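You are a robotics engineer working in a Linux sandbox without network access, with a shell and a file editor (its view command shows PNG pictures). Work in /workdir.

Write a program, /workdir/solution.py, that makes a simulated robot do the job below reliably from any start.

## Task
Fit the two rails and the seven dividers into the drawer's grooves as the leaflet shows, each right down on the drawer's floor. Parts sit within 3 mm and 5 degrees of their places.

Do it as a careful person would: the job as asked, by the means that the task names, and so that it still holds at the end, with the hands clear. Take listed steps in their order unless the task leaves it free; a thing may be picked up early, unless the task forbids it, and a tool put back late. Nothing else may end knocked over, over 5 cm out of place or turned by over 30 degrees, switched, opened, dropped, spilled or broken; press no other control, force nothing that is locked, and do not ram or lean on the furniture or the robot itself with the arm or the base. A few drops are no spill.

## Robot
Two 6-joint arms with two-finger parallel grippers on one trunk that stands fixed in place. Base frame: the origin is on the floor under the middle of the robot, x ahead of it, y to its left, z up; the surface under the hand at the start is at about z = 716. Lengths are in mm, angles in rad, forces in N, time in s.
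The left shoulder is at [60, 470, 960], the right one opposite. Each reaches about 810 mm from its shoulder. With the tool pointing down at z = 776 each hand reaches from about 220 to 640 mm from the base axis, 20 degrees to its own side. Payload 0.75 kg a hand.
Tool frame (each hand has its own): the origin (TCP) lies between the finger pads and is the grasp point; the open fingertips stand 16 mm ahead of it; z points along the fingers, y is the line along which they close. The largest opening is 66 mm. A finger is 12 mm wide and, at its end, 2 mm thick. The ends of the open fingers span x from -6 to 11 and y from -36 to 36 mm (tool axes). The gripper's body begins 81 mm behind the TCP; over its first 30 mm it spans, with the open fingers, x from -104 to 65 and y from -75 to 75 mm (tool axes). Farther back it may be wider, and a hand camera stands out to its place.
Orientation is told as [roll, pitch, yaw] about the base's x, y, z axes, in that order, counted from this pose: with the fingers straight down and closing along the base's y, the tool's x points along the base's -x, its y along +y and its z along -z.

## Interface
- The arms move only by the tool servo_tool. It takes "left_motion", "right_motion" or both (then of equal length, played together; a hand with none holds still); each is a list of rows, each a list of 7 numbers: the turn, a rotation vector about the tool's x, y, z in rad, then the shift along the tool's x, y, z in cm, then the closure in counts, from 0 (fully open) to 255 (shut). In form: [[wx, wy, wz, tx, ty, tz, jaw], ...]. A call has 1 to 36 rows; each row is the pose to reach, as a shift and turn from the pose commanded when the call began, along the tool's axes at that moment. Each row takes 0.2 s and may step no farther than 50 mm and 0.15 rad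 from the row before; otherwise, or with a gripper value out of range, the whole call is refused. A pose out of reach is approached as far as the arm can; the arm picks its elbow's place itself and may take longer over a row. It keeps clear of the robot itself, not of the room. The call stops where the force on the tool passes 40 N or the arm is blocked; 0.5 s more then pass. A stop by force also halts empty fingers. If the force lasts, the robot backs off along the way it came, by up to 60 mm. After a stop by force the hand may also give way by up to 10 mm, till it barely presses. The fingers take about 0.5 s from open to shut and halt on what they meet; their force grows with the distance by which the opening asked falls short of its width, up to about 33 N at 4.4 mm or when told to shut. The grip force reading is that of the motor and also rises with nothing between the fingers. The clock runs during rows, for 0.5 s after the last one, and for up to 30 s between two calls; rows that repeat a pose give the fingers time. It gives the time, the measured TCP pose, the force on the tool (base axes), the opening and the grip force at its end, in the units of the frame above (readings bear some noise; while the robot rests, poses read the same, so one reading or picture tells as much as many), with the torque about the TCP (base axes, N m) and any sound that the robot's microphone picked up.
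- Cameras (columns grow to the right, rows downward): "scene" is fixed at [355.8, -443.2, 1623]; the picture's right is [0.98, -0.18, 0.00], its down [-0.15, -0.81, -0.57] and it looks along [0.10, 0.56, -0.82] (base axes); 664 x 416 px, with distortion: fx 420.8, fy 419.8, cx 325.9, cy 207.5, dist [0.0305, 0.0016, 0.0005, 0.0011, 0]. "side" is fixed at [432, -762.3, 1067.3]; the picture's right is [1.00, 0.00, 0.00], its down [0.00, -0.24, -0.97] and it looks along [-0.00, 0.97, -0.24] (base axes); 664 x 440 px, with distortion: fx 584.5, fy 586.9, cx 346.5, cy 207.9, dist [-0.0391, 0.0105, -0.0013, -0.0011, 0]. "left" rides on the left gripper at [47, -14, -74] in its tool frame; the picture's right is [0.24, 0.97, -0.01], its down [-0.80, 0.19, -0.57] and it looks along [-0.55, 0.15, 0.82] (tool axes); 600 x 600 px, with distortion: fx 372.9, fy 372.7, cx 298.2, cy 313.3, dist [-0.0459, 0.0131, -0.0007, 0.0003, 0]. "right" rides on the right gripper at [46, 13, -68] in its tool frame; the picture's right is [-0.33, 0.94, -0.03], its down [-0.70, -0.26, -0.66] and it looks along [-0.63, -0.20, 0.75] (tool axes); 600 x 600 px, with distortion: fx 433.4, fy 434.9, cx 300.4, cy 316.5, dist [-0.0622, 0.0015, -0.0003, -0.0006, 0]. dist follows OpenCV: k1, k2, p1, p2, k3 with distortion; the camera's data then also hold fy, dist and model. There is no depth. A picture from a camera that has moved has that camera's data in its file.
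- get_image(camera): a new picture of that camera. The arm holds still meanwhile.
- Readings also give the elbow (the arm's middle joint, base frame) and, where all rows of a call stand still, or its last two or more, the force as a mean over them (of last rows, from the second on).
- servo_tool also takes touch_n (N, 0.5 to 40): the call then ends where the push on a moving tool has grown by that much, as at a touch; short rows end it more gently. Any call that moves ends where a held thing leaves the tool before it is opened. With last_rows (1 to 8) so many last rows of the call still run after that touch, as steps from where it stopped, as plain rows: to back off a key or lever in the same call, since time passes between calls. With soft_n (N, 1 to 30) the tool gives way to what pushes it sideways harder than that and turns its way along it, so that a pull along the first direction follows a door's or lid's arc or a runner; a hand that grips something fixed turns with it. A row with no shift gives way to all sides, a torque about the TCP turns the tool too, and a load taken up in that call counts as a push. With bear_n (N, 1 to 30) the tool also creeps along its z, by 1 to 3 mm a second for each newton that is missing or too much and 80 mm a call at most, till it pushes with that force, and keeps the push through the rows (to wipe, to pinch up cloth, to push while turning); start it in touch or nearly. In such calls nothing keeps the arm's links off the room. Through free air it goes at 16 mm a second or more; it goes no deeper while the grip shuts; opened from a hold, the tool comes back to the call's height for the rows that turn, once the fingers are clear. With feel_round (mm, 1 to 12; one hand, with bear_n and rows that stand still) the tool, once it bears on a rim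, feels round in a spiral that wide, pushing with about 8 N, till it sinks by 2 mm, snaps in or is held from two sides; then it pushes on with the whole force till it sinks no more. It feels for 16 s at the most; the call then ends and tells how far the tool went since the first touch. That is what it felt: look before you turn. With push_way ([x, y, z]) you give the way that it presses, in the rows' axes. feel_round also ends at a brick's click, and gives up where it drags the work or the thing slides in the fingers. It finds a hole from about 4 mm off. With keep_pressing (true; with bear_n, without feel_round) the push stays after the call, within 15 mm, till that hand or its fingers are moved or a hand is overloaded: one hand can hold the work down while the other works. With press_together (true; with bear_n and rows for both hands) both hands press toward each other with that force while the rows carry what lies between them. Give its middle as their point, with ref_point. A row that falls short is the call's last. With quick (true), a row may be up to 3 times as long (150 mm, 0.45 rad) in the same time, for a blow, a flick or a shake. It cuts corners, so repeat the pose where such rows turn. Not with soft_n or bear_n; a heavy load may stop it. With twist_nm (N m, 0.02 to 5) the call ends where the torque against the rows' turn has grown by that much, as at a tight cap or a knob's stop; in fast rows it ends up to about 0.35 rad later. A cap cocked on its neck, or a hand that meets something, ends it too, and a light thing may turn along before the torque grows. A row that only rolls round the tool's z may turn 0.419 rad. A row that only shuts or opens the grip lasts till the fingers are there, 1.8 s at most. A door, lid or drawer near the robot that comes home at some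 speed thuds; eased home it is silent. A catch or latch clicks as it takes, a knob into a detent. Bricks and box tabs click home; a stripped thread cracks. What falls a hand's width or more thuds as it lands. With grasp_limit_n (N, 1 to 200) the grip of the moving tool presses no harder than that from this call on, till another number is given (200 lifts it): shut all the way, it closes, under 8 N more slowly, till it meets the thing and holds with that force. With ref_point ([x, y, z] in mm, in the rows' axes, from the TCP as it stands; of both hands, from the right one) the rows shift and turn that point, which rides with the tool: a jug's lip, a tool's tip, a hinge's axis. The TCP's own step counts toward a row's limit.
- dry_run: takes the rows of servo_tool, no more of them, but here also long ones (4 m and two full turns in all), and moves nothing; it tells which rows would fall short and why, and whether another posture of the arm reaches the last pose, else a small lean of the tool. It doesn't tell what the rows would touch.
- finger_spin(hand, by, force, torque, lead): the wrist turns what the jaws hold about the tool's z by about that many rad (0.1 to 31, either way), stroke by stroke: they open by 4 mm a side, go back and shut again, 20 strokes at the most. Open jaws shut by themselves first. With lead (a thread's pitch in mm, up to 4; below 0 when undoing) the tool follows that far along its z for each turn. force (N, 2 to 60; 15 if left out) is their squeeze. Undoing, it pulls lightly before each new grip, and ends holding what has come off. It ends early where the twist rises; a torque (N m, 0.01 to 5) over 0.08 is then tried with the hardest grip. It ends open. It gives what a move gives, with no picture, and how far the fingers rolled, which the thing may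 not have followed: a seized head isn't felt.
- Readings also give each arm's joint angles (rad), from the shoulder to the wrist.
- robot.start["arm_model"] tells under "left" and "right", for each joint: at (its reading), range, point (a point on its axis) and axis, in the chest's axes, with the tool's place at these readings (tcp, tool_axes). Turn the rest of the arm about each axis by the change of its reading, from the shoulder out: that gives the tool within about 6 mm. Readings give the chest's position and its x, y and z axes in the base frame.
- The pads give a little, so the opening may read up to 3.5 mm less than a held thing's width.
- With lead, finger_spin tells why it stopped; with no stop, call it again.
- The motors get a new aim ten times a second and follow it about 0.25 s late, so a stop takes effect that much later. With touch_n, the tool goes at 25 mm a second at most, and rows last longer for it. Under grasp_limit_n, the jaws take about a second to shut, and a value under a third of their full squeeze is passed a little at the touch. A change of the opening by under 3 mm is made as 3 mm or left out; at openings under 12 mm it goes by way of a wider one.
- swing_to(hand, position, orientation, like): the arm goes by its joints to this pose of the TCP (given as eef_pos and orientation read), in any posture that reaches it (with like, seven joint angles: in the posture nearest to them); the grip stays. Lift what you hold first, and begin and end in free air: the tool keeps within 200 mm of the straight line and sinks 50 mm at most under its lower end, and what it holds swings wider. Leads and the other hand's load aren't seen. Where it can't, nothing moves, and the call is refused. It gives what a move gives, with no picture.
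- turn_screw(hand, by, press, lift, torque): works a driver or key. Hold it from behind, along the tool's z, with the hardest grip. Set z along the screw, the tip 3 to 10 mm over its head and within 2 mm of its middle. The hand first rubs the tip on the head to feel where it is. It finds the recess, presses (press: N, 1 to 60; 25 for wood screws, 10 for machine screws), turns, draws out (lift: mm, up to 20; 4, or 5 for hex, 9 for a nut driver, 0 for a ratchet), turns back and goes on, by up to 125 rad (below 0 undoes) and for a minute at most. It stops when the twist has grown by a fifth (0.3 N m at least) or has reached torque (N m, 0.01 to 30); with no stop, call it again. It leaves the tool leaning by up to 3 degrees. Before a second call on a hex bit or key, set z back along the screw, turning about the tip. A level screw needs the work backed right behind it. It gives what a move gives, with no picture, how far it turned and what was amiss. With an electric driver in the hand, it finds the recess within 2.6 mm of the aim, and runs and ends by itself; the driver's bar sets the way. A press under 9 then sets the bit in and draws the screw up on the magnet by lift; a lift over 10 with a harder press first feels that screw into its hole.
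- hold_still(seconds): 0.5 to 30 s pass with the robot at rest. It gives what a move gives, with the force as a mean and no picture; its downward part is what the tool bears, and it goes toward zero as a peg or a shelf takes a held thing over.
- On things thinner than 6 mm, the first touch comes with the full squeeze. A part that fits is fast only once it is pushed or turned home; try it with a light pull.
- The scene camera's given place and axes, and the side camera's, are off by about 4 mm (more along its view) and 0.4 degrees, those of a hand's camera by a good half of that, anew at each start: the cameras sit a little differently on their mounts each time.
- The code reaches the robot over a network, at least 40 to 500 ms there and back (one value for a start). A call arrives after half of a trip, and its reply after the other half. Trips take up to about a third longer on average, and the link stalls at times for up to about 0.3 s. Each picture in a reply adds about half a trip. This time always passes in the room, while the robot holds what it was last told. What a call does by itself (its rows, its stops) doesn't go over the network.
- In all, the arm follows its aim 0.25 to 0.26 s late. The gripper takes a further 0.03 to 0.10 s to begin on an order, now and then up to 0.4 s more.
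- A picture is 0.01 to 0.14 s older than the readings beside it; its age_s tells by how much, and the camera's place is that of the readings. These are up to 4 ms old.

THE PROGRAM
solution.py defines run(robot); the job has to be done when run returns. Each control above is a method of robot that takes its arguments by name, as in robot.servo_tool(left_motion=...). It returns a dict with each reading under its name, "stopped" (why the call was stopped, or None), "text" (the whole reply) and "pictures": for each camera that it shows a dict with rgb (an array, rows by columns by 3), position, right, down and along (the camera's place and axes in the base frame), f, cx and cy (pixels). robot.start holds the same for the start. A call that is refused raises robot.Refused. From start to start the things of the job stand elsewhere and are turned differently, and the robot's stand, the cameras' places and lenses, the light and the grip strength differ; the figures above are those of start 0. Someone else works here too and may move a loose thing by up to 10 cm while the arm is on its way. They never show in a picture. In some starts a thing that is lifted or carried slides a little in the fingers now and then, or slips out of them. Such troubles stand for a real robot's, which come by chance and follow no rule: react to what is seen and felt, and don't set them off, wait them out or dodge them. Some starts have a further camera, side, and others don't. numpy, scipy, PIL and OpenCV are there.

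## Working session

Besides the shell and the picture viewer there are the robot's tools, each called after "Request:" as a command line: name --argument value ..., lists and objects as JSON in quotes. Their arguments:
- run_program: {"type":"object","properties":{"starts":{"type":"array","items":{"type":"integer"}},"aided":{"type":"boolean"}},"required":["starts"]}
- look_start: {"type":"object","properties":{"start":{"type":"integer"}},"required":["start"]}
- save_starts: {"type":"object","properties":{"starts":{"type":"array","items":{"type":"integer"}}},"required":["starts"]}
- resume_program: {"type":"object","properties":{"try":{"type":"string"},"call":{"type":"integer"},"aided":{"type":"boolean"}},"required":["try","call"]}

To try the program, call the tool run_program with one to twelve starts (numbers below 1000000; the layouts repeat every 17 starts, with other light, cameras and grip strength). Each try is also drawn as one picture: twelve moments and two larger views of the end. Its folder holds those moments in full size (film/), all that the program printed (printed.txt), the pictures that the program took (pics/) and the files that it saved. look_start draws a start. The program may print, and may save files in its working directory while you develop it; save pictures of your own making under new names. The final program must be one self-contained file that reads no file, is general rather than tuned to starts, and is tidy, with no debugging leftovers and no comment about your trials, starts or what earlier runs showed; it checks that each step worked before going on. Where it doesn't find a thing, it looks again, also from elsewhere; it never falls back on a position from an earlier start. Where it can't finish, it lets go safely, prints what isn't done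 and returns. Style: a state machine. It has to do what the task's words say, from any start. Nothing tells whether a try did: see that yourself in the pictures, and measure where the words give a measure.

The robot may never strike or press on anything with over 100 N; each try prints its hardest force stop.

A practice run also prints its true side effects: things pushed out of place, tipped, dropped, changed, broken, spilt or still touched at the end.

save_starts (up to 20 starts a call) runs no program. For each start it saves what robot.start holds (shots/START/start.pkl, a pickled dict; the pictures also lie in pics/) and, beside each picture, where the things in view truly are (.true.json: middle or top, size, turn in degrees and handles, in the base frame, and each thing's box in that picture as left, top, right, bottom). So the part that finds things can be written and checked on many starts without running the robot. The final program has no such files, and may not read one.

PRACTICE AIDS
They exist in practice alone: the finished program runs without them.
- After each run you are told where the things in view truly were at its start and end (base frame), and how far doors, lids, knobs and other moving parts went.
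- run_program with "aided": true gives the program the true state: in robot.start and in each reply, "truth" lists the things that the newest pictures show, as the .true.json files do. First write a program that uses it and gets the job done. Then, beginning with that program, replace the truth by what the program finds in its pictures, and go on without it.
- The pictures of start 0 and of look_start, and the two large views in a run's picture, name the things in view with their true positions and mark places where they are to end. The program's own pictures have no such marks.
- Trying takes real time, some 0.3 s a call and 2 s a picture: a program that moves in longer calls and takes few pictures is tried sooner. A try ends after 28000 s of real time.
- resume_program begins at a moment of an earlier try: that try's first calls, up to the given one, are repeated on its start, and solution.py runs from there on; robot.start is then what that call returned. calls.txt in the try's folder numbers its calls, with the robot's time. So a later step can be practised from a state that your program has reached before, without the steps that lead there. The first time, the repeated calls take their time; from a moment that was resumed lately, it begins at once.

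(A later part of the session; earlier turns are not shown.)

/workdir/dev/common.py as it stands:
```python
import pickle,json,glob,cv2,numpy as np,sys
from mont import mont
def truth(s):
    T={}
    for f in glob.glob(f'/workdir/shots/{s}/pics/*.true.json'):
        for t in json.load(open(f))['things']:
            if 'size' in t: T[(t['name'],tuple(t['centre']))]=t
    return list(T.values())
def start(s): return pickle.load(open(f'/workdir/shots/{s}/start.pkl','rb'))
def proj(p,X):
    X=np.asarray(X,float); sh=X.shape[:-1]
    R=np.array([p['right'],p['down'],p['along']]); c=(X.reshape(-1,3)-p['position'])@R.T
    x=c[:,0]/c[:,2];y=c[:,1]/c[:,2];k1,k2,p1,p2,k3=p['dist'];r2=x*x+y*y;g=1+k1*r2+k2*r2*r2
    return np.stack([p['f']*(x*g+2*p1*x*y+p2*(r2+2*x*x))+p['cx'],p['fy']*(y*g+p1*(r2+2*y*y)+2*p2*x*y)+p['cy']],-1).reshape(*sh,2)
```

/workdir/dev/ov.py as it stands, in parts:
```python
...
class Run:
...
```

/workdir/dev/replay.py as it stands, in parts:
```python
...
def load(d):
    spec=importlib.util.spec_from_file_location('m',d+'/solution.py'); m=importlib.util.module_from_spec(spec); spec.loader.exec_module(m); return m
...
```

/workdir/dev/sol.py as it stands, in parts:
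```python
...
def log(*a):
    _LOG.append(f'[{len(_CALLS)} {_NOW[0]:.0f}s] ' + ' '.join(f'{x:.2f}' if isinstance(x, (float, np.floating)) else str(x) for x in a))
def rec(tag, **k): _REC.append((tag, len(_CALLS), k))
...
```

```bash
cd /workdir && cat > dev/mer.py <<'E'
import re,glob,sys,numpy as np
rows=[]
for f in sorted(glob.glob('runs/0[12]*_start*/log.txt')):
    run=int(f.split('/')[1][:3])
    if run<11 or run in(13,15,16): continue
    m=[(x[0],int(x[1]),float(x[2])) for x in re.findall(r'see (\w+) drawer n (\d+) sup \S+ merit (\S+)',open(f).read())]
    out=[]
    for c in('left','right'):
        v=np.array([x[2] for x in m if x[0]==c])
        if len(v): out.append((np.median(v),np.percentile(v,3),v.min(),(v<.41).sum()))
    if len(out)==2: rows.append((f.split('/')[1],out))
rows.sort(key=lambda r:min(o[1] for o in r[1]))
for n,o in rows[:22]: print(n,*['%.2f %.2f %.2f %d |'%x for x in o])
print(len(rows))
E
./py dev/mer.py; cat src/2_vision.py
```

```text
017_start2 0.66 0.51 0.03 1 | 0.60 0.03 0.01 6 |
017_start8 0.58 0.44 0.06 2 | 0.64 0.05 0.03 6 |
017_start12 0.62 0.51 0.04 1 | 0.70 0.06 0.02 6 |
017_start15 0.61 0.50 0.09 2 | 0.65 0.06 0.04 7 |
017_start11 0.62 0.47 0.03 1 | 0.62 0.09 0.03 6 |
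020_start269 0.34 0.22 0.20 91 | 0.66 0.53 0.51 0 |
020_start161 0.49 0.30 0.27 25 | 0.62 0.46 0.31 1 |
020_start224 0.57 0.49 0.45 0 | 0.58 0.30 0.27 17 |
017_start9 0.66 0.47 0.07 1 | 0.64 0.36 0.02 2 |
020_start228 0.65 0.53 0.51 0 | 0.52 0.36 0.34 12 |
018_start14 0.61 0.37 0.12 2 | 0.58 0.48 0.03 1 |
012_start117 0.64 0.55 0.53 0 | 0.63 0.37 0.31 4 |
019_start201 0.60 0.39 0.36 5 | 0.66 0.58 0.55 0 |
020_start226 0.64 0.49 0.41 0 | 0.58 0.39 0.37 7 |
014_start151 0.59 0.46 0.43 0 | 0.64 0.39 0.31 4 |
011_start109 0.65 0.59 0.40 1 | 0.59 0.40 0.35 4 |
019_start166 0.62 0.52 0.45 0 | 0.65 0.41 0.40 2 |
011_start118 0.58 0.47 0.45 0 | 0.60 0.43 0.31 2 |
014_start163 0.63 0.58 0.46 0 | 0.67 0.43 0.32 3 |
020_start180 0.59 0.43 0.38 2 | 0.58 0.50 0.38 1 |
019_start161 0.51 0.44 0.38 2 | 0.67 0.46 0.36 1 |
020_start231 0.63 0.54 0.50 0 | 0.57 0.44 0.37 2 |
69
# ----------------------------------------------------------------------------------------- vision
# A view is a body's pose in a camera's frame, in units of the kit's scale.

Outline = namedtuple("Outline", "points ways edge step weight")
Fit = namedtuple("Fit", "view information pull support count merit")


def stated_place(data):
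    return pose_from_axes(data["position"], [data["right"], data["down"], data["along"]])


class Camera(Frame):
    def __init__(self, belief, name, data, arm=None):
        super().__init__(belief)
        self.name = name
        self.size = np.array(data["rgb"].shape[1::-1])
        self.focal = np.float32([data["f"], data.get("fy", data["f"])])
        self.centre = np.float32([data["cx"], data["cy"]])
        self.distortion = np.float32(data.get("dist", np.zeros(5)))
        self.mount = inverse(arm.start_place) @ stated_place(data) if arm else stated_place(data)
        self.put(arm, self.mount, (1.8, 1.8, 3, .004, .004, .004) if arm else (4, 4, 7, .007, .007, .007))

    def project(self, points):
        depth = np.maximum(points[..., 2], 1e-2)
        x, y = points[..., 0] / depth, points[..., 1] / depth
        k1, k2, p1, p2, _ = self.distortion
        square = np.minimum(x * x + y * y, 2.5)
        gain = 1 + square * (k1 + k2 * square) + 2 * (p1 * y.clip(-2, 2) + p2 * x.clip(-2, 2))
        return np.stack([x * gain + p2 * square, y * gain + p1 * square], -1) * self.focal + self.centre

    def rays(self, pixels):
        plain = (pixels - self.centre) / self.focal
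        return np.c_[cv2.undistortPoints(plain[:, None], np.eye(3), self.distortion)[:, 0], np.ones(len(pixels))]

    def shows(self, points, hidden, screens):
        pixels = self.project(points)
        inside = (points[:, 2] > 10) & (pixels > 3).all(1) & (pixels < self.size - 4).all(1)
        column, row = pixels[inside].astype(int).T
        inside[inside] = ~hidden[row, column]
        inside[inside] = unscreened(points[inside], screens)
        return inside

    def covered_by(self, clouds):
        """The pixels that convex clouds of points, given in the base frame, cover."""
        mask = np.zeros(self.size[::-1], np.uint8)
        into_camera = inverse(self.place)
        for cloud in clouds:
            points = apply(into_camera, cloud)
            points = points[points[:, 2] > 5]
            if len(points) > 2:
                cv2.fillConvexPoly(mask, cv2.convexHull(self.project(points).astype(np.int32)), 1)
        return cv2.dilate(mask, np.ones((5, 5), np.uint8)) > 0


class Picture:
    """The edge points of a picture, and the matching of shapes to them."""

    BINS = 12

    def __init__(self, camera, rgb, hidden):
        self.camera, self.rgb, self.hidden, self.place = camera, rgb, hidden, camera.place
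        smooth = cv2.GaussianBlur(rgb.astype(np.float32), (0, 0), 0.9)
        dx, dy = cv2.Scharr(smooth, -1, 1, 0) / 32, cv2.Scharr(smooth, -1, 0, 1) / 32
        xx, yy, xy = (dx * dx).sum(2), (dy * dy).sum(2), (dx * dy).sum(2)
        total, cos2, sin2 = (cv2.GaussianBlur(term, (0, 0), 1.3) for term in (xx + yy, xx - yy, 2 * xy))
        angle = np.arctan2(sin2, cos2) / 2
        nx, ny = np.cos(angle), np.sin(angle)
        steep = np.sqrt(np.maximum(xx * nx * nx + yy * ny * ny + 2 * xy * nx * ny, 0))
        y, x = np.indices(steep.shape, np.float32)
        far_back, back, ahead, far_ahead = (cv2.remap(steep, x + k * nx, y + k * ny, cv2.INTER_LINEAR)
                                            for k in (-3, -1, 1, 3))
        sharp, grain = steep - np.minimum(far_back, far_ahead), np.median(steep)
        crest = (steep > ahead) & (steep >= back) & (np.hypot(cos2, sin2) > 0.7 * total) & ~hidden
        crest &= sharp > np.maximum(0.35 * steep, max(2.2 * grain, 1.2))
        crest[:3] = crest[-3:] = crest[:, :3] = crest[:, -3:] = False
        offset = 0.5 * (back - ahead)[crest] / (back - 2 * steep + ahead)[crest]
        self.normals = np.c_[nx[crest], ny[crest]].astype(float)
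        self.pixels = np.c_[x[crest], y[crest]] + self.normals * offset[:, None]
        self.strength = sharp[crest] / (sharp[crest] + max(4 * grain, 3.0))

    @cached_property
    def distances(self):
        """Quarter pixels to the nearest edge point of each direction; for all, and for strong ones."""
        angle = np.arctan2(self.normals[:, 1], self.normals[:, 0])
        column, row = np.rint(self.pixels).astype(int).T
        result = np.empty((self.BINS, *self.hidden.shape, 2), np.uint8)
        for way, (level, least) in itertools.product(range(self.BINS), enumerate((0, 0.65))):
            chosen = (np.abs(np.sin(angle - way * np.pi / self.BINS)) < 0.25) & (self.strength > least)
            blank = np.ones(self.hidden.shape, np.uint8)
            blank[row[chosen], column[chosen]] = 0
            result[way, ..., level] = np.minimum(cv2.distanceTransform(blank, cv2.DIST_L2, 3), 63) * 4
        result[:, [0, -1]] = result[:, :, [0, -1]] = 255
        return result

    def outline(self, shape, view, screens=(), spacing=2.0):
        """Points along the shape's edges that would show; screens are pairs of a view and its boxes."""
        starts, spans = shape.edges[:, 0], shape.edges[:, 1] - shape.edges[:, 0]
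        middles = apply(view, starts + spans / 2)
        across = np.linalg.norm(np.cross(unit(middles), spans @ view[:3, :3].T), axis=1)
        seen_length = across * self.camera.focal[0] / np.maximum(np.linalg.norm(middles, axis=1), 60)
        counts = np.where(seen_length > 3, np.rint(seen_length / spacing), 0).astype(int)
        edge = np.repeat(np.arange(len(counts)), counts)
        share = (np.arange(len(edge)) - (np.cumsum(counts) - counts)[edge] + 0.5) / counts[edge]
        points = starts[edge] + spans[edge] * share[:, None]
        shown = self.camera.shows(apply(view, points), self.hidden, [(view, shape.solids), *screens])
        points, edge, eye = points[shown], edge[shown], inverse(view)[:3, 3]
        beside = 0.2 * unit(np.cross(points - eye, spans[edge]))
        crease = np.isfinite(sum(first_hits(eye, points + side * beside, shape.solids) for side in (-1, 1)))
        return Outline(points, unit(spans)[edge], edge, np.linalg.norm(spans[edge], axis=1) / counts[edge],
                       np.where(crease & shape.plain, 0.3, 1.0))

    def trace(self, outline, view):
        """The outline's pixels and normals, and how a twist of the body moves each along its normal."""
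        placed = apply(view, outline.points)
        pixels = self.camera.project(placed)
        flow = (self.camera.project(placed[:, None] + 0.01 * view[:3, :3].T) - pixels[:, None]) / 0.01
        normals = unit(np.einsum("ni,nij->nj", outline.ways, flow))[:, ::-1] * (-1, 1)
        by_shift = np.einsum("nij,nj->ni", flow, normals)
        return pixels, normals, np.c_[by_shift, np.cross(outline.points, by_shift)]

    def support(self, outline, view, twists, blur):
        """For each twist of the view, the share of the outline that lies on edges."""
        normals = self.trace(outline, view)[1]
        way = np.rint(np.arctan2(normals[:, 1], normals[:, 0]) / np.pi * self.BINS).astype(int) % self.BINS
        turns = (view[:3, :3] @ Rotation.from_rotvec(twists[:, 3:]).as_matrix()).astype(np.float32)
        shifts = apply(view, twists[:, None, :3]).astype(np.float32)
        pixels = self.camera.project(outline.points.astype(np.float32) @ turns.transpose(0, 2, 1) + shifts)
        pixels = np.rint(pixels).clip(0, self.camera.size - 1).astype(int)
        nearness = np.exp(-0.5 * (np.arange(256, dtype=np.float32) / (4 * blur)) ** 2) / 2
        found = nearness[self.distances[way, pixels[..., 1], pixels[..., 0]]]
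        return (found[..., 0] + found[..., 1]) @ outline.weight / outline.weight.sum()

    def search(self, outline, view, prior):
        """A few distinct twists within the prior that lay the outline on edges, found coarse to fine."""
        few = RANDOM.permutation(len(outline.points))[:250]
        outline = Outline(*(field[few] for field in outline))
        slopes = self.trace(outline, view)[2]
        metric, firmness = slopes.T @ slopes / len(slopes), np.linalg.inv(prior)
        spread = np.sqrt(np.trace(metric @ prior))
        seeds, scatter, blur = np.zeros((1, 6)), 1.5 * prior, np.clip(spread / 2.5, 1.2, 14)
        while spread > 0.8 and blur > 0.8:
            steps = RANDOM.normal(size=(int(np.clip(200 * spread, 400, 3000)), 6)) @ np.linalg.cholesky(scatter).T
            slides = np.eye(6)[RANDOM.integers(3, size=240)] * RANDOM.normal(0, np.sqrt(2 * np.diag(prior)), (240, 6))
            steps = np.r_[np.zeros_like(seeds), slides, steps]
            trials = np.resize(seeds, steps.shape) + steps
            merit = self.support(outline, view, trials, blur) - 0.003 * (trials @ firmness * trials).sum(1)
            trials, seeds = trials[np.argsort(-merit)[:150]], []
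            while len(trials) and len(seeds) < 6:
                seeds.append(trials[0])
                apart = trials - trials[0]
                trials = trials[(apart @ metric * apart).sum(1) > (blur + 1) ** 2]
            seeds, scatter, blur = np.array(seeds), np.linalg.inv(4 * metric / blur ** 2 + 2 * firmness), 0.7 * blur
        return seeds[:3]

    def within(self, pixels, margin):
        """The indices of the edge points in the box around these pixels."""
        return np.flatnonzero(((self.pixels > pixels.min(0) - margin) & (self.pixels < pixels.max(0) + margin)).all(1))

    def pair_up(self, pixels, normals, radius):
        """Edge points near traced ones: their indices, those of their partners, and the gaps."""
        def keys(spots, ways):
            return np.c_[spots, reach * 1.5 * (ways[:, 0] ** 2 - ways[:, 1] ** 2), reach * 3 * ways.prod(1)]

        reach = radius + 2.5
        near = self.within(pixels, reach)
        partners = cKDTree(keys(pixels, normals)).query(keys(self.pixels[near], self.normals[near]), k=4,
                                                        distance_upper_bound=1.1 * reach)[1]
        near, partners = near[partners[:, 0] < len(pixels)], partners[partners[:, 0] < len(pixels)]
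        partners = np.where(partners < len(pixels), partners, partners[:, :1])
        gaps = ((self.pixels[near, None] - pixels[partners]) * normals[partners]).sum(2)
        best = np.arange(len(near)), np.abs(gaps).argmin(1)
        partners, gaps = partners[best], gaps[best]
        good = (np.abs(gaps) < radius) & (np.abs((self.normals[near] * normals[partners]).sum(1)) > 0.965)
        return near[good], partners[good], gaps[good]

    def refine(self, outline, view, offset, prior):
        """Draws the outline onto the edge points by least squares. Errors along one edge are shared."""
        firmness = np.linalg.inv(prior)
        depth = np.linalg.norm(apply(view, outline.points), axis=1)
        shared = 0.15 ** 2 + (0.1 * self.camera.focal[0] / depth) ** 2
        for radius in (3.0, 2.0, 1.5, 1.5, 1.5):
            fitted = twisted(view, offset)
            pixels, normals, slopes = self.trace(outline, fitted)
            found, partners, gaps = self.pair_up(pixels, normals, radius)
            weights, edge = self.strength[found] * (1 - (gaps / radius) ** 2) ** 2, outline.edge[partners]
            weights = weights / (0.5 ** 2 + shared[partners] * 2 * np.bincount(outline.edge)[edge])
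            information = slopes[partners].T * weights @ slopes[partners]
            pull = slopes[partners].T @ (weights * gaps)
            offset = offset + np.linalg.solve(information + firmness, pull - firmness @ offset)
        support = self.support(outline, view, offset[None], 1.2)[0]
        return Fit(fitted, information, pull, support, len(depth), support - 0.003 * offset @ firmness @ offset)

    def clutter(self, shape, outline, view, screens):
        """The length of edges on the plain upper faces of the shape, as a share of its outline."""
        pixels, back = self.trace(outline, view)[0], inverse(view)
        stray = self.within(pixels, 0)
        stray = stray[cKDTree(pixels).query(self.pixels[stray])[0] > 3]
        if not len(stray):
            return 0.0
        rays = self.camera.rays(self.pixels[stray])
        depths = first_hits(back[:3, 3], apply(back, rays), shape.solids)
        hit = np.isfinite(depths)
        stray, spots = stray[hit], rays[hit] * depths[hit, None]
        counted = unscreened(spots, screens) & (apply(back, spots)[:, 2] > -10)
        return (self.strength[stray] ** 2) @ counted / (2 * outline.weight.sum())

    def match(self, shape, view, prior, screens=()):
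        """The best fit of the shape about the given view, or None where too little would show to be sure."""
        prior = prior + np.diag([1e-4] * 3 + [1e-9] * 3)
        outline = self.outline(shape, view, screens)
        slopes = self.trace(outline, view)[2]
        if len(slopes) < 20 or len(slopes) < 15 * np.sqrt((slopes @ prior * slopes).sum(1).mean()):
            return None
        fits = []
        for offset in self.search(outline, view, prior):
            if offset.any():
                outline = self.outline(shape, twisted(view, offset), screens)
            if len(outline.points) >= 20:
                fit = self.refine(outline, view, offset, prior)
                clutter = self.clutter(shape, outline, fit.view, screens) if shape.plain else 0
                fits.append(fit._replace(merit=fit.merit - 0.7 * clutter))
        return max(fits, key=lambda fit: fit.merit, default=None)

    def cast(self, plane):
        """The edge points cast onto a plane's z = 0: rows of x, y and the stroke that each stands for."""
        eye = inverse(plane) @ self.place
        rays = [self.camera.rays(self.pixels + k * self.normals[:, ::-1] * (-1, 1)) @ eye[:3, :3].T for k in (0, 1)]
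        down = unit(rays[0])[:, 2] < -0.3
        here, there = (eye[:2, 3] - ray[down, :2] * eye[2, 3] / ray[down, 2:] for ray in rays)
        return np.c_[here, there - here]


def rectangles(pictures, plane, extent, size, cell, yaws):
    """Poses within that extent of the plane's origin, best first, at which the pictures show a rectangle."""
    strokes = np.concatenate([picture.cast(plane) for picture in pictures])
    reach = np.hypot(*extent) + size[0] / 2
    strokes = strokes[np.hypot(*strokes[:, :2].T) < reach - cell]
    angles, lengths = np.arctan2(strokes[:, 3], strokes[:, 2]), np.hypot(*strokes[:, 2:].T)
    cells, halves = int(2 * reach / cell) + 1, np.rint(np.array(size) / (2 * cell)).astype(int)
    peaks = []
    for yaw in yaws:
        turn = pose(turn=(0, 0, yaw))
        index = np.rint((strokes[:, :2] @ turn[:2, :2] + reach) / cell).astype(int)
        score = np.zeros((cells, cells), np.float32)
        for along, across in ((0, 1), (1, 0)):
            chosen = np.abs(np.sin(angles - yaw - along * np.pi / 2)) < 0.15
            ink = np.bincount(index[chosen, across] * cells + index[chosen, along], lengths[chosen] / cell, cells ** 2)
            ink = cv2.GaussianBlur(ink.reshape(cells, cells).astype(np.float32), (3, 3), 0)
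            side = np.sqrt(np.abs(cv2.boxFilter(np.minimum(ink, len(pictures) / 2), -1,
                                                (2 * int(halves[along]) + 1, 1), normalize=False)))
            both = np.roll(side, halves[across], 0) + np.roll(side, -halves[across], 0)
            score += both if along else both.T
        tops = np.argwhere((score == cv2.dilate(score, np.ones((9, 9), np.uint8))) & (score > 0.4 * score.max()))
        peaks += [(score[i, j], i, j, turn) for i, j in tops]
    kept = []
    for _, i, j, turn in sorted(peaks, key=lambda peak: -peak[0]):
        place = turn @ pose((i * cell - reach, j * cell - reach, 0))
        if (np.abs(place[:2, 3]) < extent).all() and all(
                (np.abs(back @ place)[(0, 1, 1), (3, 3, 0)] > (8 * cell, 5 * cell, 0.4)).any() for back in kept):
            kept.append(inverse(place))
            yield plane @ place
```

```bash
cd /workdir && for s in 269 161 224 226; do echo "== $s"; grep "drawer n" runs/020_start$s/log.txt | sed 's/  */ /g' | awk '$11<0.41{printf "%s:%s:%s(n%s) ", substr($1,2), substr($4,1,1), $11, $7}' | cut -c1-1200; echo; done; echo; grep "left drawer n" runs/020_start269/log.txt | sed 's/  */ /g' | awk '{printf "%s:%s ", substr($1,2), $11}' | cut -c1-900; grep -n STUCK runs/020_*/log.txt
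```

```text
== 269
90:l:0.40(n581) 178:l:0.20(n174) 183:l:0.22(n722) 185:l:0.30(n225) 190:l:0.36(n1997) 193:l:0.27(n2506) 195:l:0.35(n2701) 197:l:0.40(n2518) 199:l:0.40(n3410) 201:l:0.34(n3197) 206:l:0.37(n278) 209:l:0.34(n2999) 211:l:0.37(n3102) 213:l:0.32(n2405) 215:l:0.31(n1481) 217:l:0.28(n2591) 225:l:0.32(n2204) 227:l:0.26(n2589) 229:l:0.29(n2893) 231:l:0.35(n2817) 235:l:0.34(n3422) 240:l:0.35(n287) 243:l:0.35(n3324) 245:l:0.39(n3105) 247:l:0.36(n2371) 249:l:0.39(n2252) 251:l:0.28(n2745) 256:l:0.39(n977) 261:l:0.21(n2593) 263:l:0.24(n2118) 265:l:0.30(n2469) 267:l:0.31(n2094) 272:l:0.32(n248) 275:l:0.33(n3336) 279:l:0.36(n1865) 281:l:0.34(n1720) 285:l:0.40(n2693) 290:l:0.36(n1053) 293:l:0.30(n2585) 295:l:0.24(n2598) 297:l:0.28(n2339) 299:l:0.29(n2183) 301:l:0.25(n2570) 306:l:0.30(n274) 309:l:0.28(n2492) 311:l:0.36(n2755) 313:l:0.37(n2715) 315:l:0.36(n2672) 317:l:0.37(n2960) 322:l:0.34(n1725) 325:l:0.31(n2648) 327:l:0.23(n3367) 329:l:0.29(n2259) 331:l:0.29(n2300) 333:l:0.28(n2332) 338:l:0.26(n251) 341:l:0.29(n2335) 343:l:0.25(n2419) 345:l:0.28(n2375) 347:l:0.23(n2305) 349:l:0.28(n3038) 354:l:0.40(n1207) 357:l:0.37(n2071) 359:l:0.22(n2589) 361:l:0.28(n2195) 363:l:0.31(n2396) 365:l:0.30(n2829) 370:l

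== 161
258:r:0.31(n263) 387:l:0.40(n952) 408:l:0.27(n914) 412:l:0.36(n1226) 434:l:0.32(n946) 438:l:0.29(n758) 442:l:0.30(n808) 446:l:0.30(n839) 547:l:0.33(n895) 569:l:0.36(n860) 574:l:0.30(n825) 578:l:0.32(n854) 582:l:0.29(n1120) 675:l:0.40(n803) 708:l:0.40(n926) 716:l:0.40(n919) 753:l:0.39(n793) 774:l:0.40(n717) 819:l:0.35(n729) 826:l:0.37(n756) 829:l:0.36(n754) 832:l:0.36(n709) 838:l:0.29(n807) 845:l:0.35(n722) 851:l:0.40(n817) 854:l:0.39(n748) 

== 224
486:r:0.39(n1224) 493:r:0.37(n1162) 496:r:0.34(n1152) 499:r:0.31(n1181) 503:r:0.38(n1356) 506:r:0.32(n1246) 509:r:0.30(n1196) 512:r:0.29(n1163) 515:r:0.28(n1204) 522:r:0.32(n1402) 526:r:0.30(n1237) 529:r:0.27(n1231) 682:r:0.39(n1322) 685:r:0.31(n1346) 692:r:0.32(n1260) 695:r:0.28(n1279) 698:r:0.30(n1251) 

== 226
617:r:0.37(n1158) 620:r:0.38(n1096) 623:r:0.38(n1024) 626:r:0.39(n1098) 629:r:0.39(n1089) 657:r:0.40(n1166) 665:r:0.39(n1189) 


3:0.55 10:0.59 12:0.59 14:0.64 16:0.59 18:0.59 20:0.55 22:0.54 39:0.67 41:0.69 44:0.63 46:0.67 80:0.56 83:0.49 90:0.40 94:0.45 97:0.52 100:0.57 104:0.63 107:0.52 112:0.42 116:0.43 119:0.49 122:0.56 178:0.20 183:0.22 185:0.30 190:0.36 193:0.27 195:0.35 197:0.40 199:0.40 201:0.34 206:0.37 209:0.34 211:0.37 213:0.32 215:0.31 217:0.28 222:0.41 225:0.32 227:0.26 229:0.29 231:0.35 233:0.41 235:0.34 240:0.35 243:0.35 245:0.39 247:0.36 249:0.39 251:0.28 256:0.39 259:0.41 261:0.21 263:0.24 265:0.30 267:0.31 272:0.32 275:0.33 277:0.41 279:0.36 281:0.34 283:0.42 285:0.40 290:0.36 293:0.30 295:0.24 297:0.28 299:0.29 301:0.25 306:0.30 309:0.28 311:0.36 313:0.37 315:0.36 317:0.37 322:0.34 325:0.31 327:0.23 329:0.29 331:0.29 333:0.28 338:0.26 341:0.29 343:0.25 345:0.28 347:0.23 349:0.28 354:0.40 357:0.37 359:0.22 361:0.28 363:0.31 365:0.30 370:0.25 373:0.22 375:0.29 377:0.38 379:0.30 381:0.34 386:0.39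 
runs/020_start157/log.txt:1624:[811 1570s] STUCK 44.67 8.80
runs/020_start157/log.txt:1692:[833 1611s] STUCK 40.34 5.83
runs/020_start161/log.txt:1798:[911 1746s] STUCK 49.64 10.39
runs/020_start180/log.txt:400:[251 536s] STUCK 37.54 0.86
runs/020_start201/log.txt:353:[220 445s] STUCK 33.10 3.04
runs/020_start201/log.txt:451:[260 519s] STUCK -0.41 3.22
runs/020_start224/log.txt:580:[306 629s] STUCK 38.68 3.23
runs/020_start226/log.txt:982:[500 1121s] STUCK 43.44 5.82
runs/020_start235/log.txt:1201:[618 1490s] STUCK 50.04 4.53
runs/020_start252/log.txt:366:[230 473s] STUCK 15.68 5.93
```

```bash
cd /workdir && for x in "201 243 260" "224 295 306" "252 214 230" "180 238 251"; do set -- $x; echo "== $1"; ./lg 20 $1 $2 $3 | grep -v "miss \[\|STATE" | cut -c1-150 | tail -14; done; rm -f view/a.png; ./py dev/ov.py 020_228 258:r 257:l; cp view/a.png view/b.png;  ./py dev/ov.py 020_224 499:r 306:r
```

```text
== 201
[244 488s] feet [-0.4 0.16 46.9 -0.48 -0.53 53.78] over rims [-12.5 -5.61] in hand [ -2.54 -0.57 0.23 -15.06 9.77 -7.1 ] True
[244 488s] MISSED rail 1
[245 491s] slid [-0.39 -0.63 47.16 -0.71 -1.38 61.16]
[248 494s] jolt rail 0.32 0.67 [-0.61 0.11 -0.68 11.61 -0.74 3.97]
[248 494s] feet [-0.91 -0.12 48.48 -0.94 0.09 52.41] over rims [-10.92 -6.98] in hand [-3.05 -0.46 -0.3 -6.82 8.76 -2.84] True
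[251 502s] feet [-0.4 -0.1 46.6 -0.44 -0.05 51.41] over rims [-12.8 -7.98] in hand [-2.52 -0.53 -0.14 -8.48 4.65 -4.11] True
[254 509s] feet [-0.36 -0.18 46.99 -0.39 -0.01 51.26] over rims [-12.41 -8.14] in hand [ -2.4 -0.53 0.08 -10.42 4.36 -5.17] True
[254 509s] IN rail 1 2.50
[257 514s] jolt rail 0.59 0.74 [ 0.16 -1.19 -0.98 -42.74 0.58 1.54]
[257 514s] feet [-0.11 -2.66 40.82 -0.11 -2.3 39.18] over rims [-18.58 -20.22] in hand [ -2.02 -1.82 -0.93 -57.75 9.48 -5.28] True
[259 519s] jolt rail 0.39 0.60 [-0.76 0.47 1.13 37.9 6.24 -2.17]
[260 519s] jolt rail 0.56 0.79 [ 0.54 -0.66 -1.08 -44.7 -0.98 6.23]
[260 519s] feet [-0.13 -3.22 -0.41 -0.13 -2.45 -0.53] over rims [-59.81 -59.93] in hand [ -1.93 -1.87 -1.08 -63.4 14.15 -2.11] True
[260 519s] STUCK -0.41 3.22
== 224
[295 611s] jolt long 0.55 0.67 [ 0.36 0.2 0.24 2.46 -20.64 0.44]
[295 611s] feet [ 0.84 2.33 75.09 0.8 2.34 77.73] over rims [17.31 29.74] in hand [-0.66 0.15 -5.95 -8.29 37. 1.83] True
[295 611s] TRIAL long 2 C
[298 616s] feet [ 0.26 -0.97 60.09 0.26 -0.63 59.98] over rims [ 2.31 11.99] in hand [-0.4 0.05 -6.65 -8.13 44.82 3.61] True
[302 623s] feet [ 0.01 -0.49 55.17 -0.01 -0.28 53.44] over rims [-2.61 5.45] in hand [-0.9 0.18 -6.1 -7.63 65.62 5.57] True
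[302 623s] IN long 0 0
[303 626s] slid [ 0.11 -0.73 49.95 0.11 -0.48 49.54]
[305 629s] jolt long 0.60 0.73 [ 0.21 -1. -2.74 -86.2 25.12 -8.76]
[306 629s] feet [-0.52 -3.11 38.68 -0.55 -3.23 36.1 ] over rims [-19.09 -11.89] in hand [ -0.89 -0.64 -8.81 -94.05 90.1 0.96] True
[306 629s] IN long 1 0
[306 629s] STUCK 38.68 3.23
== 252
[217 452s] jolt rail 0.54 0.64 [-0.32 -0.24 -0.14 13.26 -0.41 -6.61]
[217 452s] feet [ 0.95 0.03 54.22 0.67 -0.96 67.23] over rims [-5.17 7.84] in hand [ 0.11 -0.27 0.03 -6.97 2.86 -9.21] True
[220 458s] feet [ 2.05 -0.57 47.76 1.65 -0.08 63.33] over rims [-11.62 3.95] in hand [ 0.1 0.02 -0.13 -10.21 6.35 -4.72] True
[220 458s] IN rail 0 1.50
[221 461s] slid [-0.56 1.21 45.9 -0.93 0.93 60.87]
[224 465s] feet [-0.51 0.01 49.07 -0.51 -0.12 49.4 ] over rims [-10.31 -9.98] in hand [ 0.03 0.14 -0.19 -12.44 10.59 0.84] True
[224 465s] IN rail 1 0
[227 468s] feet [ 0.46 -0.91 39.94 0.44 -0.04 43.06] over rims [-19.45 -16.32] in hand [ 0.1 0.15 0.23 -13.67 -0.21 1.44] True
[229 473s] jolt rail 0.50 0.61 [ -0.46 -0.47 1.65 -17.15 -32.02 -7.43]
[230 473s] jolt rail 0.44 0.61 [ -5.95 0.65 4.39 -12.51 21.31 -8.21]
[230 473s] feet [-5.89 0.71 11.41 -5.93 -1.29 15.68] over rims [-47.98 -43.71] in hand [ -6.21 0.8 5.68 -44.39 -10.86 -12.33] True
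[230 473s] STUCK 15.68 5.93
== 180
[240 516s] feet [ 0.01 0.37 67.36 -0.37 1.59 82.45] over rims [ 7.43 22.52] in hand [ -1.29 0.07 -7.05 -5.11 161.13 3.82] True
[244 523s] feet [ 0.18 -0.87 48.24 -0.14 -2.37 62.21] over rims [-11.69 2.28] in hand [ -1.46 0.06 -7.01 -6.67 164.64 2.52] True
[244 523s] IN rail 0 0
[245 527s] slid [-0.25 -0.98 47.21 -0.56 -1.95 60.98]
[248 531s] feet [-0.84 -0.21 47.35 -0.84 -0.23 48.89] over rims [-12.58 -11.04] in hand [ -1.47 -0.02 -7.16 -9.63 168.15 4.84] True
[248 531s] IN rail 1 0
[251 536s] feet [-0.85 -0.43 37.54 -0.86 -0.14 35.44] over rims [-22.39 -24.49] in hand [ -1.48 -0. -7.17 -12.11 170.4 6.25] True
[251 536s] STUCK 37.54 0.86
```

View /workdir/view/b.png

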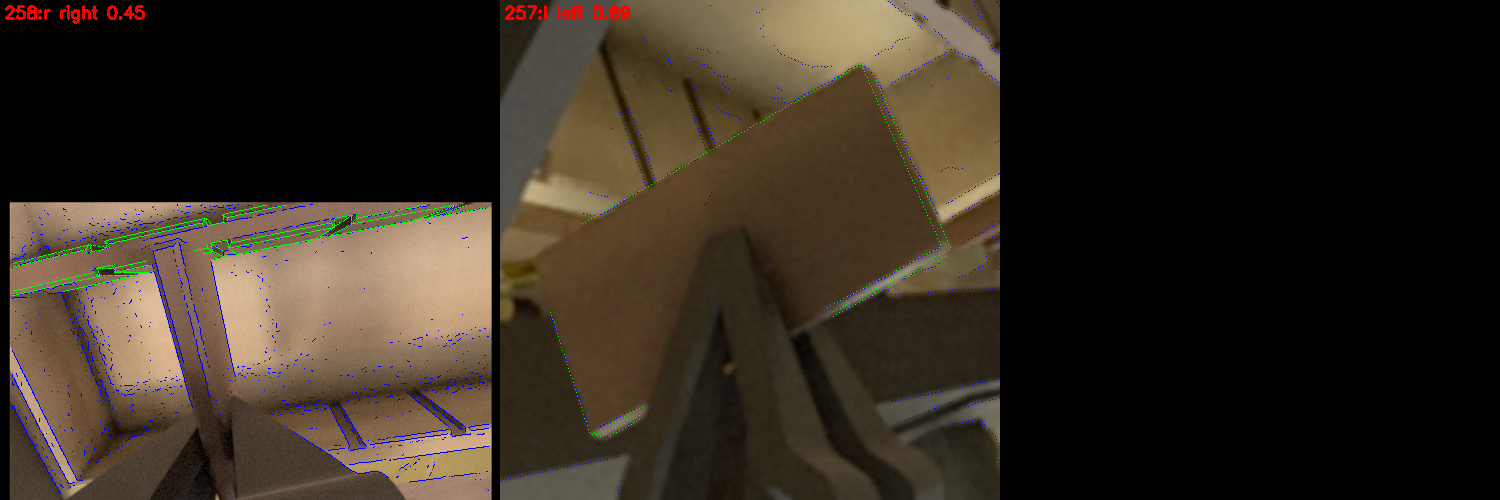

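```bash
cd /workdir && cat dev/hook.py; cat dev/tr.py; ./py - <<'E'
import sys; sys.path.insert(0,'dev')
from ov import *
r=Run('020_201')
from collections import Counter
print(Counter(t for t,n,k in r.R))
for t,n,k in r.R:
    if t=='truth' and n in(219,220): print(n,k); break
E
```

```text
# ---- development recorder
import pickle as _pk, time as _tm, traceback as _tb
_REC = []; _CALLS = []; _LOG = []; _NOW = [0.0]
np.set_printoptions(precision=2, suppress=True, linewidth=200)
def log(*a):
    _LOG.append(f'[{len(_CALLS)} {_NOW[0]:.0f}s] ' + ' '.join(f'{x:.2f}' if isinstance(x, (float, np.floating)) else str(x) for x in a))
def rec(tag, **k): _REC.append((tag, len(_CALLS), k))
def spy(*a, **k): pass
class _Tap:
    def __init__(s, r): s._r = r; s.start = r.start; s.Refused = r.Refused
    def __getattr__(s, n):
        def f(**k):
            try: o = getattr(s._r, n)(**k)
            except s._r.Refused as e:
                _CALLS.append((n, k, str(e))); log('REFUSED', n, e); raise
            c = dict(o); c['pictures'] = {m: dict(p, rgb=None) for m, p in (o.get('pictures') or {}).items()}
            _CALLS.append((n, k, c)); _NOW[0] = o.get('time', _NOW[0])
            odd = [l for l in o.get('text', '').split('\n') if l and not l.startswith(('stops so far', 'time', 'left_', 'right_', 'chest', 'left joints', 'right joints'))]
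            if n != 'get_image' and (odd or o.get('stopped')): log('TEXT', n, o.get('stopped'), odd)
            return o
        return f
_run = run
def run(robot):
    t = _tm.time()
    try: _run(_Tap(robot))
    except BaseException: log(_tb.format_exc()); print(_tb.format_exc()[-400:])
    log('real', _tm.time() - t, 'cpu', _tm.process_time())
    open('log.txt', 'w').write('\n'.join(_LOG) + '\n'); _pk.dump(_REC, open('rec.pkl', 'wb'))
    for c in _CALLS:
        if isinstance(c[2], dict):
            for p in c[2]['pictures'].values(): p['rgb'] = None
    _pk.dump((robot.start, _CALLS), open('calls.pkl', 'wb'))
import glob,re,sys,numpy as np
from collections import Counter,defaultdict
S=defaultdict(list)
for d in sorted(glob.glob(f'/workdir/runs/{int(sys.argv[1]):03d}_start*')):
    L=open(d+'/log.txt').read().split('\n'); st=int(d.split('start')[1]); out=''; last=None
    for l in L:
        m=re.search(r'LEG (\w)\w+ .*?(\d) (l|r)\w+ (\S+) grasp.*to slot',l)
        if m:
            if m[1]+m[2]!=last: out+=f'\n   {m[1]}{m[2]}{m[3]} {m[4]}: '
            last=m[1]+m[2]
        m=re.search(r'\[(\d+) .*TRIAL (\w+) (\d+) (\S+)',l)
        if m: out+=f' {m[1]}{m[4]}:'
        m=re.search(r'\] IN \w+ (\d) (\S)',l)
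        if m: out+=m[2]
        for k,v in (('MISSED','x'),('LEADOUT','o'),('ROCK','r'),('STUCK','S'),('DONE','.'),('REGRASP','[G]'),('TROUBLE','[T]'),('PRESS','[P]'),('LOST','[L]'),('give_up','[UP]')):
            if ' '+k in l: out+=v
    print(st,'L%d'%(st%17),'\n'.join(x[:150] for x in out.split('\n')))
Counter({'see': 914, 'drive': 463})
```

```bash
cd /workdir && cat dev/ov.py | head -60; ls dev; ./py - <<'E'
import pickle
s,C=pickle.load(open('runs/020_start201/calls.pkl','rb'))
n,k,c=C[219]
print(n,k,list(c)); 
for t in c.get('truth',[]): print(t)
E
```

```text
from common import *
import sol
from sol import *
class Fake:
    def __init__(s,st): s.start=st
def rundir(r): return glob.glob(f'/workdir/runs/{r.split("_")[0].zfill(3)}_start{r.split("_")[1]}')[0]
class Run:
    def __init__(s,r):
        s.d=rundir(r); s.st,s.C=pickle.load(open(s.d+'/calls.pkl','rb')); s.R=pickle.load(open(s.d+'/rec.pkl','rb')); s.w=World(Fake(s.st))
        s.cams={c.name:c for c in [s.w.scene_camera]+[a.camera for a in s.w.arms]}; s.sees=[(n,k) for t,n,k in s.R if t=='see']
        num=lambda f:int(f.split('/')[-1].split('_')[0]); s.files=dict(zip([i+1 for i,c in enumerate(s.C) if c[0]=='get_image'],sorted([f for f in glob.glob(s.d+'/pics/*.png') if num(f)],key=num)))
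    def rgb(s,n): return cv2.imread(s.files[n])[:,:,::-1]
    def pic(s,n,k):
        cam=s.cams[k['cam']]; cam.parent=None; cam.local=k['eye']; cl=[]
        for a,(q,o,_) in zip(s.w.arms,k['arms']):
            f,l=a.clouds(q,o); cl+=f if a.side==cam.name else f+l
        return Picture(cam,s.rgb(n),cam.covered_by(cl))
    def shape(s,kind): return s.w.drawer.shape if kind=='drawer' else SHAPES[kind]
    def screens(s,k): return [(v,s.shape(kd).solids) for kd,v in k['others']]
def crop(p,shape,view,screens,label='',size=500,lines=True,box=None):
    o=p.outline(shape,view,screens,1.); uv=p.trace(o,view)[0]
    c=(uv.min(0)+uv.max(0))/2; r=max(np.ptp(uv,axis=0).max()/2+15,40)
    if box: c=p.camera.project(apply(view,box[:3])); r=box[3]
    z=size/(2*r); M=np.array([[z,0,size/2-z*c[0]],[0,z,size/2-z*c[1]]])
    im=cv2.warpAffine((255*(p.rgb[:,:,::-1]/255)**.7).astype(np.uint8),M,(size,size),flags=cv2.INTER_CUBIC)
    if lines:
        for pts,col in((p.pixels,(255,0,0)),(uv,(0,255,0))):
            e=np.rint(pts*z+M[:,2]).astype(int); e=e[((e>=0)&(e<size)).all(1)]; im[e[:,1],e[:,0]]=col
    cv2.putText(im,label,(4,18),0,.55,(0,0,255),2); return im
if __name__=='__main__':
    ims=[]
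    for a in sys.argv[1:]:
        if '_' in a: r=Run(a); continue
        n,*rest=a.split(':'); n=int(n); ks=[k for m,k in r.sees if m==n and rest and k['kind'].startswith(rest[0])]
        if not ks: im=cv2.resize((255*(r.rgb(n)[:,:,::-1]/255)**.7).astype(np.uint8),(500,500),interpolation=cv2.INTER_AREA); cv2.putText(im,a,(4,18),0,.55,(0,0,255),2); ims.append(im); continue
        k=ks[-1]; ims.append(crop(r.pic(n,k),r.shape(k['kind']),k['view'],r.screens(k),f'{a} {k["cam"]} {k["sup"]:.2f}',box=eval(rest[1]) if rest[1:] else None,lines=not rest[2:]))
    mont(ims,3 if len(ims)!=4 else 2,'view/a.png',1 if len(ims)<=6 else .8)
D.pkl
D2.pkl
D3.pkl
S3.pkl
ba.py
cal.pkl
cal1.py
cal2.py
cal3.py
cal4.py
cl.py
closeup.py
common.py
cu.py
dr.py
droptest.py
ed.py
ed1.py
en.py
far.py
faults.py
faults2.py
faults3.py
fing.py
fit1.py
fit2.py
fit3.py
geo.py
gl.py
hook.py
kin0.py
kit0.py
kp.py
leaf.py
lo.py
mer.py
mock.py
mont.py
mv.py
ov.py
pk.py
pv.py
reach.py
repeat.py
replay.py
sm.py
sol.py
src_011
src_012
src_014
src_019
t1.py
t2.py
t3.py
t4.py
tl.py
tr.py
vb.py
vb2.py
vis0.py
get_image {'camera': 'right'} ['stopped', 'text', 'taken', 'truth', 'pictures']
{'name': 'grooved rail', 'centre': [545.0, -33.0, 799.0], 'size': [303.0, 12.0, 49.0], 'yaw': 77.0, 'tilt': 0, 'foot_top_z': [774.0, 824.0]}
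{'name': 'grooved rail', 'centre': [610.0, -47.0, 765.0], 'size': [303.0, 12.0, 49.0], 'yaw': 77.0, 'tilt': 0, 'foot_top_z': [741.0, 790.0]}
{'name': 'long divider', 'centre': [413.0, -268.0, 756.0], 'size': [6.0, 98.0, 49.0], 'yaw': 82.0, 'tilt': 0, 'foot_top_z': [731.0, 780.0]}
{'name': 'long divider', 'centre': [419.0, -306.0, 756.0], 'size': [6.0, 98.0, 49.0], 'yaw': 77.0, 'tilt': 0, 'foot_top_z': [731.0, 780.0]}
{'name': 'short divider', 'centre': [581.0, -289.0, 756.0], 'size': [6.0, 60.0, 49.0], 'yaw': 77.0, 'tilt': 0, 'foot_top_z': [731.0, 780.0]}
{'name': 'short divider', 'centre': [567.0, -319.0, 756.0], 'size': [6.0, 60.0, 49.0], 'yaw': 77.0, 'tilt': 0, 'foot_top_z': [731.0, 780.0]}
{'name': 'short divider', 'centre': [577.0, -375.0, 756.0], 'size': [6.0, 60.0, 49.0], 'yaw': 87.0, 'tilt': 0, 'foot_top_z': [731.0, 780.0]}
{'name': 'medium divider', 'centre': [412.0, -342.0, 756.0], 'size': [6.0, 80.0, 49.0], 'yaw': 71.0, 'tilt': 0, 'foot_top_z': [731.0, 780.0]}
{'name': 'medium divider', 'centre': [379.0, -390.0, 756.0], 'size': [6.0, 80.0, 49.0], 'yaw': 81.0, 'tilt': 0, 'foot_top_z': [731.0, 780.0]}
{'name': 'cutlery drawer', 'centre': [575.0, -15.0, 780.0], 'size': [366.0, 296.0, 99.0], 'yaw': -103.0, 'tilt': 0, 'foot_top_z': [731.0, 830.0]}
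{'name': 'drawer job board', 'centre': [570.0, -37.0, 730.0], 'size': [889.0, 336.0, 28.0], 'yaw': -103.0, 'tilt': 0, 'foot_top_z': [716.0, 744.0]}
{'name': 'drawer leaflet', 'centre': [834.0, -100.0, 919.0], 'size': [420.0, 193.0, 265.0], 'yaw': -103.0, 'tilt': 0, 'foot_top_z': [786.0, 1051.0]}
{'name': 'drawer leaflet riser', 'centre': [835.0, -101.0, 751.0], 'size': [430.0, 190.0, 70.0], 'yaw': -103.0, 'tilt': 0, 'foot_top_z': [716.0, 786.0]}
```

```bash
cd /workdir && cat > dev/roll.py <<'E'
from ov import *
np.set_printoptions(precision=1,suppress=True,linewidth=200)
for d in sorted(glob.glob('/workdir/runs/%03d_start*'%int(sys.argv[1]))):
    name=sys.argv[1]+'_'+d.split('start')[1]
    st,C=pickle.load(open(d+'/calls.pkl','rb')); R=pickle.load(open(d+'/rec.pkl','rb'))
    rows=[]
    for t,n,k in R:
        if t=='see' and k['parent']=='Arm':
            T=[x for x in C[n-1][2].get('truth',[]) if 'divider' in x['name'] or 'rail' in x['name']]
            if not T: continue
            x=min(T,key=lambda x:np.linalg.norm(k['place'][:3,3]-x['centre']))
            if np.linalg.norm(k['place'][:3,3]-x['centre'])>15 or not x['name'].startswith(k['kind'].replace('rail','grooved')): continue
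            P=k['place']; roll=np.degrees(P[2,1]); pitch=np.degrees(P[2,0]); 
            rows.append((n,roll,pitch,np.hypot(roll,pitch),x['tilt'],k['kind'][0]))
    bad=[r for r in rows if abs(r[1])>2 or abs(r[3]-r[4])>1.6]
    print(name,len(rows),len(bad),' '.join('%d%s:r%.1f,p%.1f/T%d'%(r[0],r[5],r[1],r[2],r[4]) for r in bad)[:700])
E
cd dev && ../py roll.py 20
```

```text
python3.13: can't open file '/workdir/roll.py': [Errno 2] No such file or directory
```

```bash
cd /workdir && ./py dev/roll.py 20
```

```text
20_157 135 0 
20_161 126 3 235l:r-1.8,p-0.2/T0 236l:r0.2,p-1.7/T0 238l:r-0.3,p-1.6/T0
20_167 126 3 399s:r-0.7,p11.2/T8 412s:r-0.4,p2.9/T1 415s:r-0.3,p7.4/T5
20_180 302 12 70r:r-0.1,p1.7/T4 124r:r-2.3,p3.0/T3 143r:r-1.9,p0.2/T0 368l:r-0.3,p1.8/T0 369l:r-0.3,p2.0/T0 758m:r0.1,p0.2/T2 759m:r-2.1,p0.7/T2 764m:r-1.7,p-0.2/T0 767m:r-1.9,p0.1/T0 768m:r-0.8,p1.5/T0 782m:r1.7,p0.7/T0 786m:r-0.5,p-0.6/T3
20_201 154 5 77r:r-2.2,p-3.2/T3 163r:r0.3,p0.4/T3 220r:r-3.0,p0.1/T0 257r:r-3.1,p-0.4/T0 260r:r-3.4,p-0.1/T0
20_224 143 1 305l:r-4.9,p-1.6/T1
20_226 154 3 79r:r1.2,p4.1/T6 110r:r-1.8,p0.0/T0 131r:r-3.9,p3.4/T3
20_228 101 0 
20_231 149 2 271r:r-1.7,p0.3/T0 272r:r-1.6,p0.3/T0
20_235 286 12 111r:r-0.2,p0.1/T2 209r:r-1.7,p-0.1/T0 339l:r2.1,p-1.4/T0 496m:r-0.3,p-1.8/T0 498m:r-1.0,p-3.5/T2 729m:r2.4,p-6.7/T7 732m:r2.7,p-7.6/T8 733m:r2.2,p-11.4/T8 738m:r0.1,p0.6/T4 815m:r0.1,p-0.8/T3 818m:r2.7,p-7.4/T8 819m:r1.5,p-9.8/T8
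20_252 268 11 55r:r0.1,p1.5/T4 111r:r-0.2,p0.3/T2 114r:r-0.3,p-0.1/T2 136r:r-0.2,p0.2/T2 139r:r-0.1,p0.0/T2 579m:r0.3,p-3.1/T1 582m:r2.0,p8.7/T4 597m:r1.4,p4.5/T2 694m:r0.3,p-0.8/T4 699m:r-0.2,p0.1/T2 762m:r2.8,p1.4/T0
20_269 14 1 80r:r-3.0,p-4.0/T4
```

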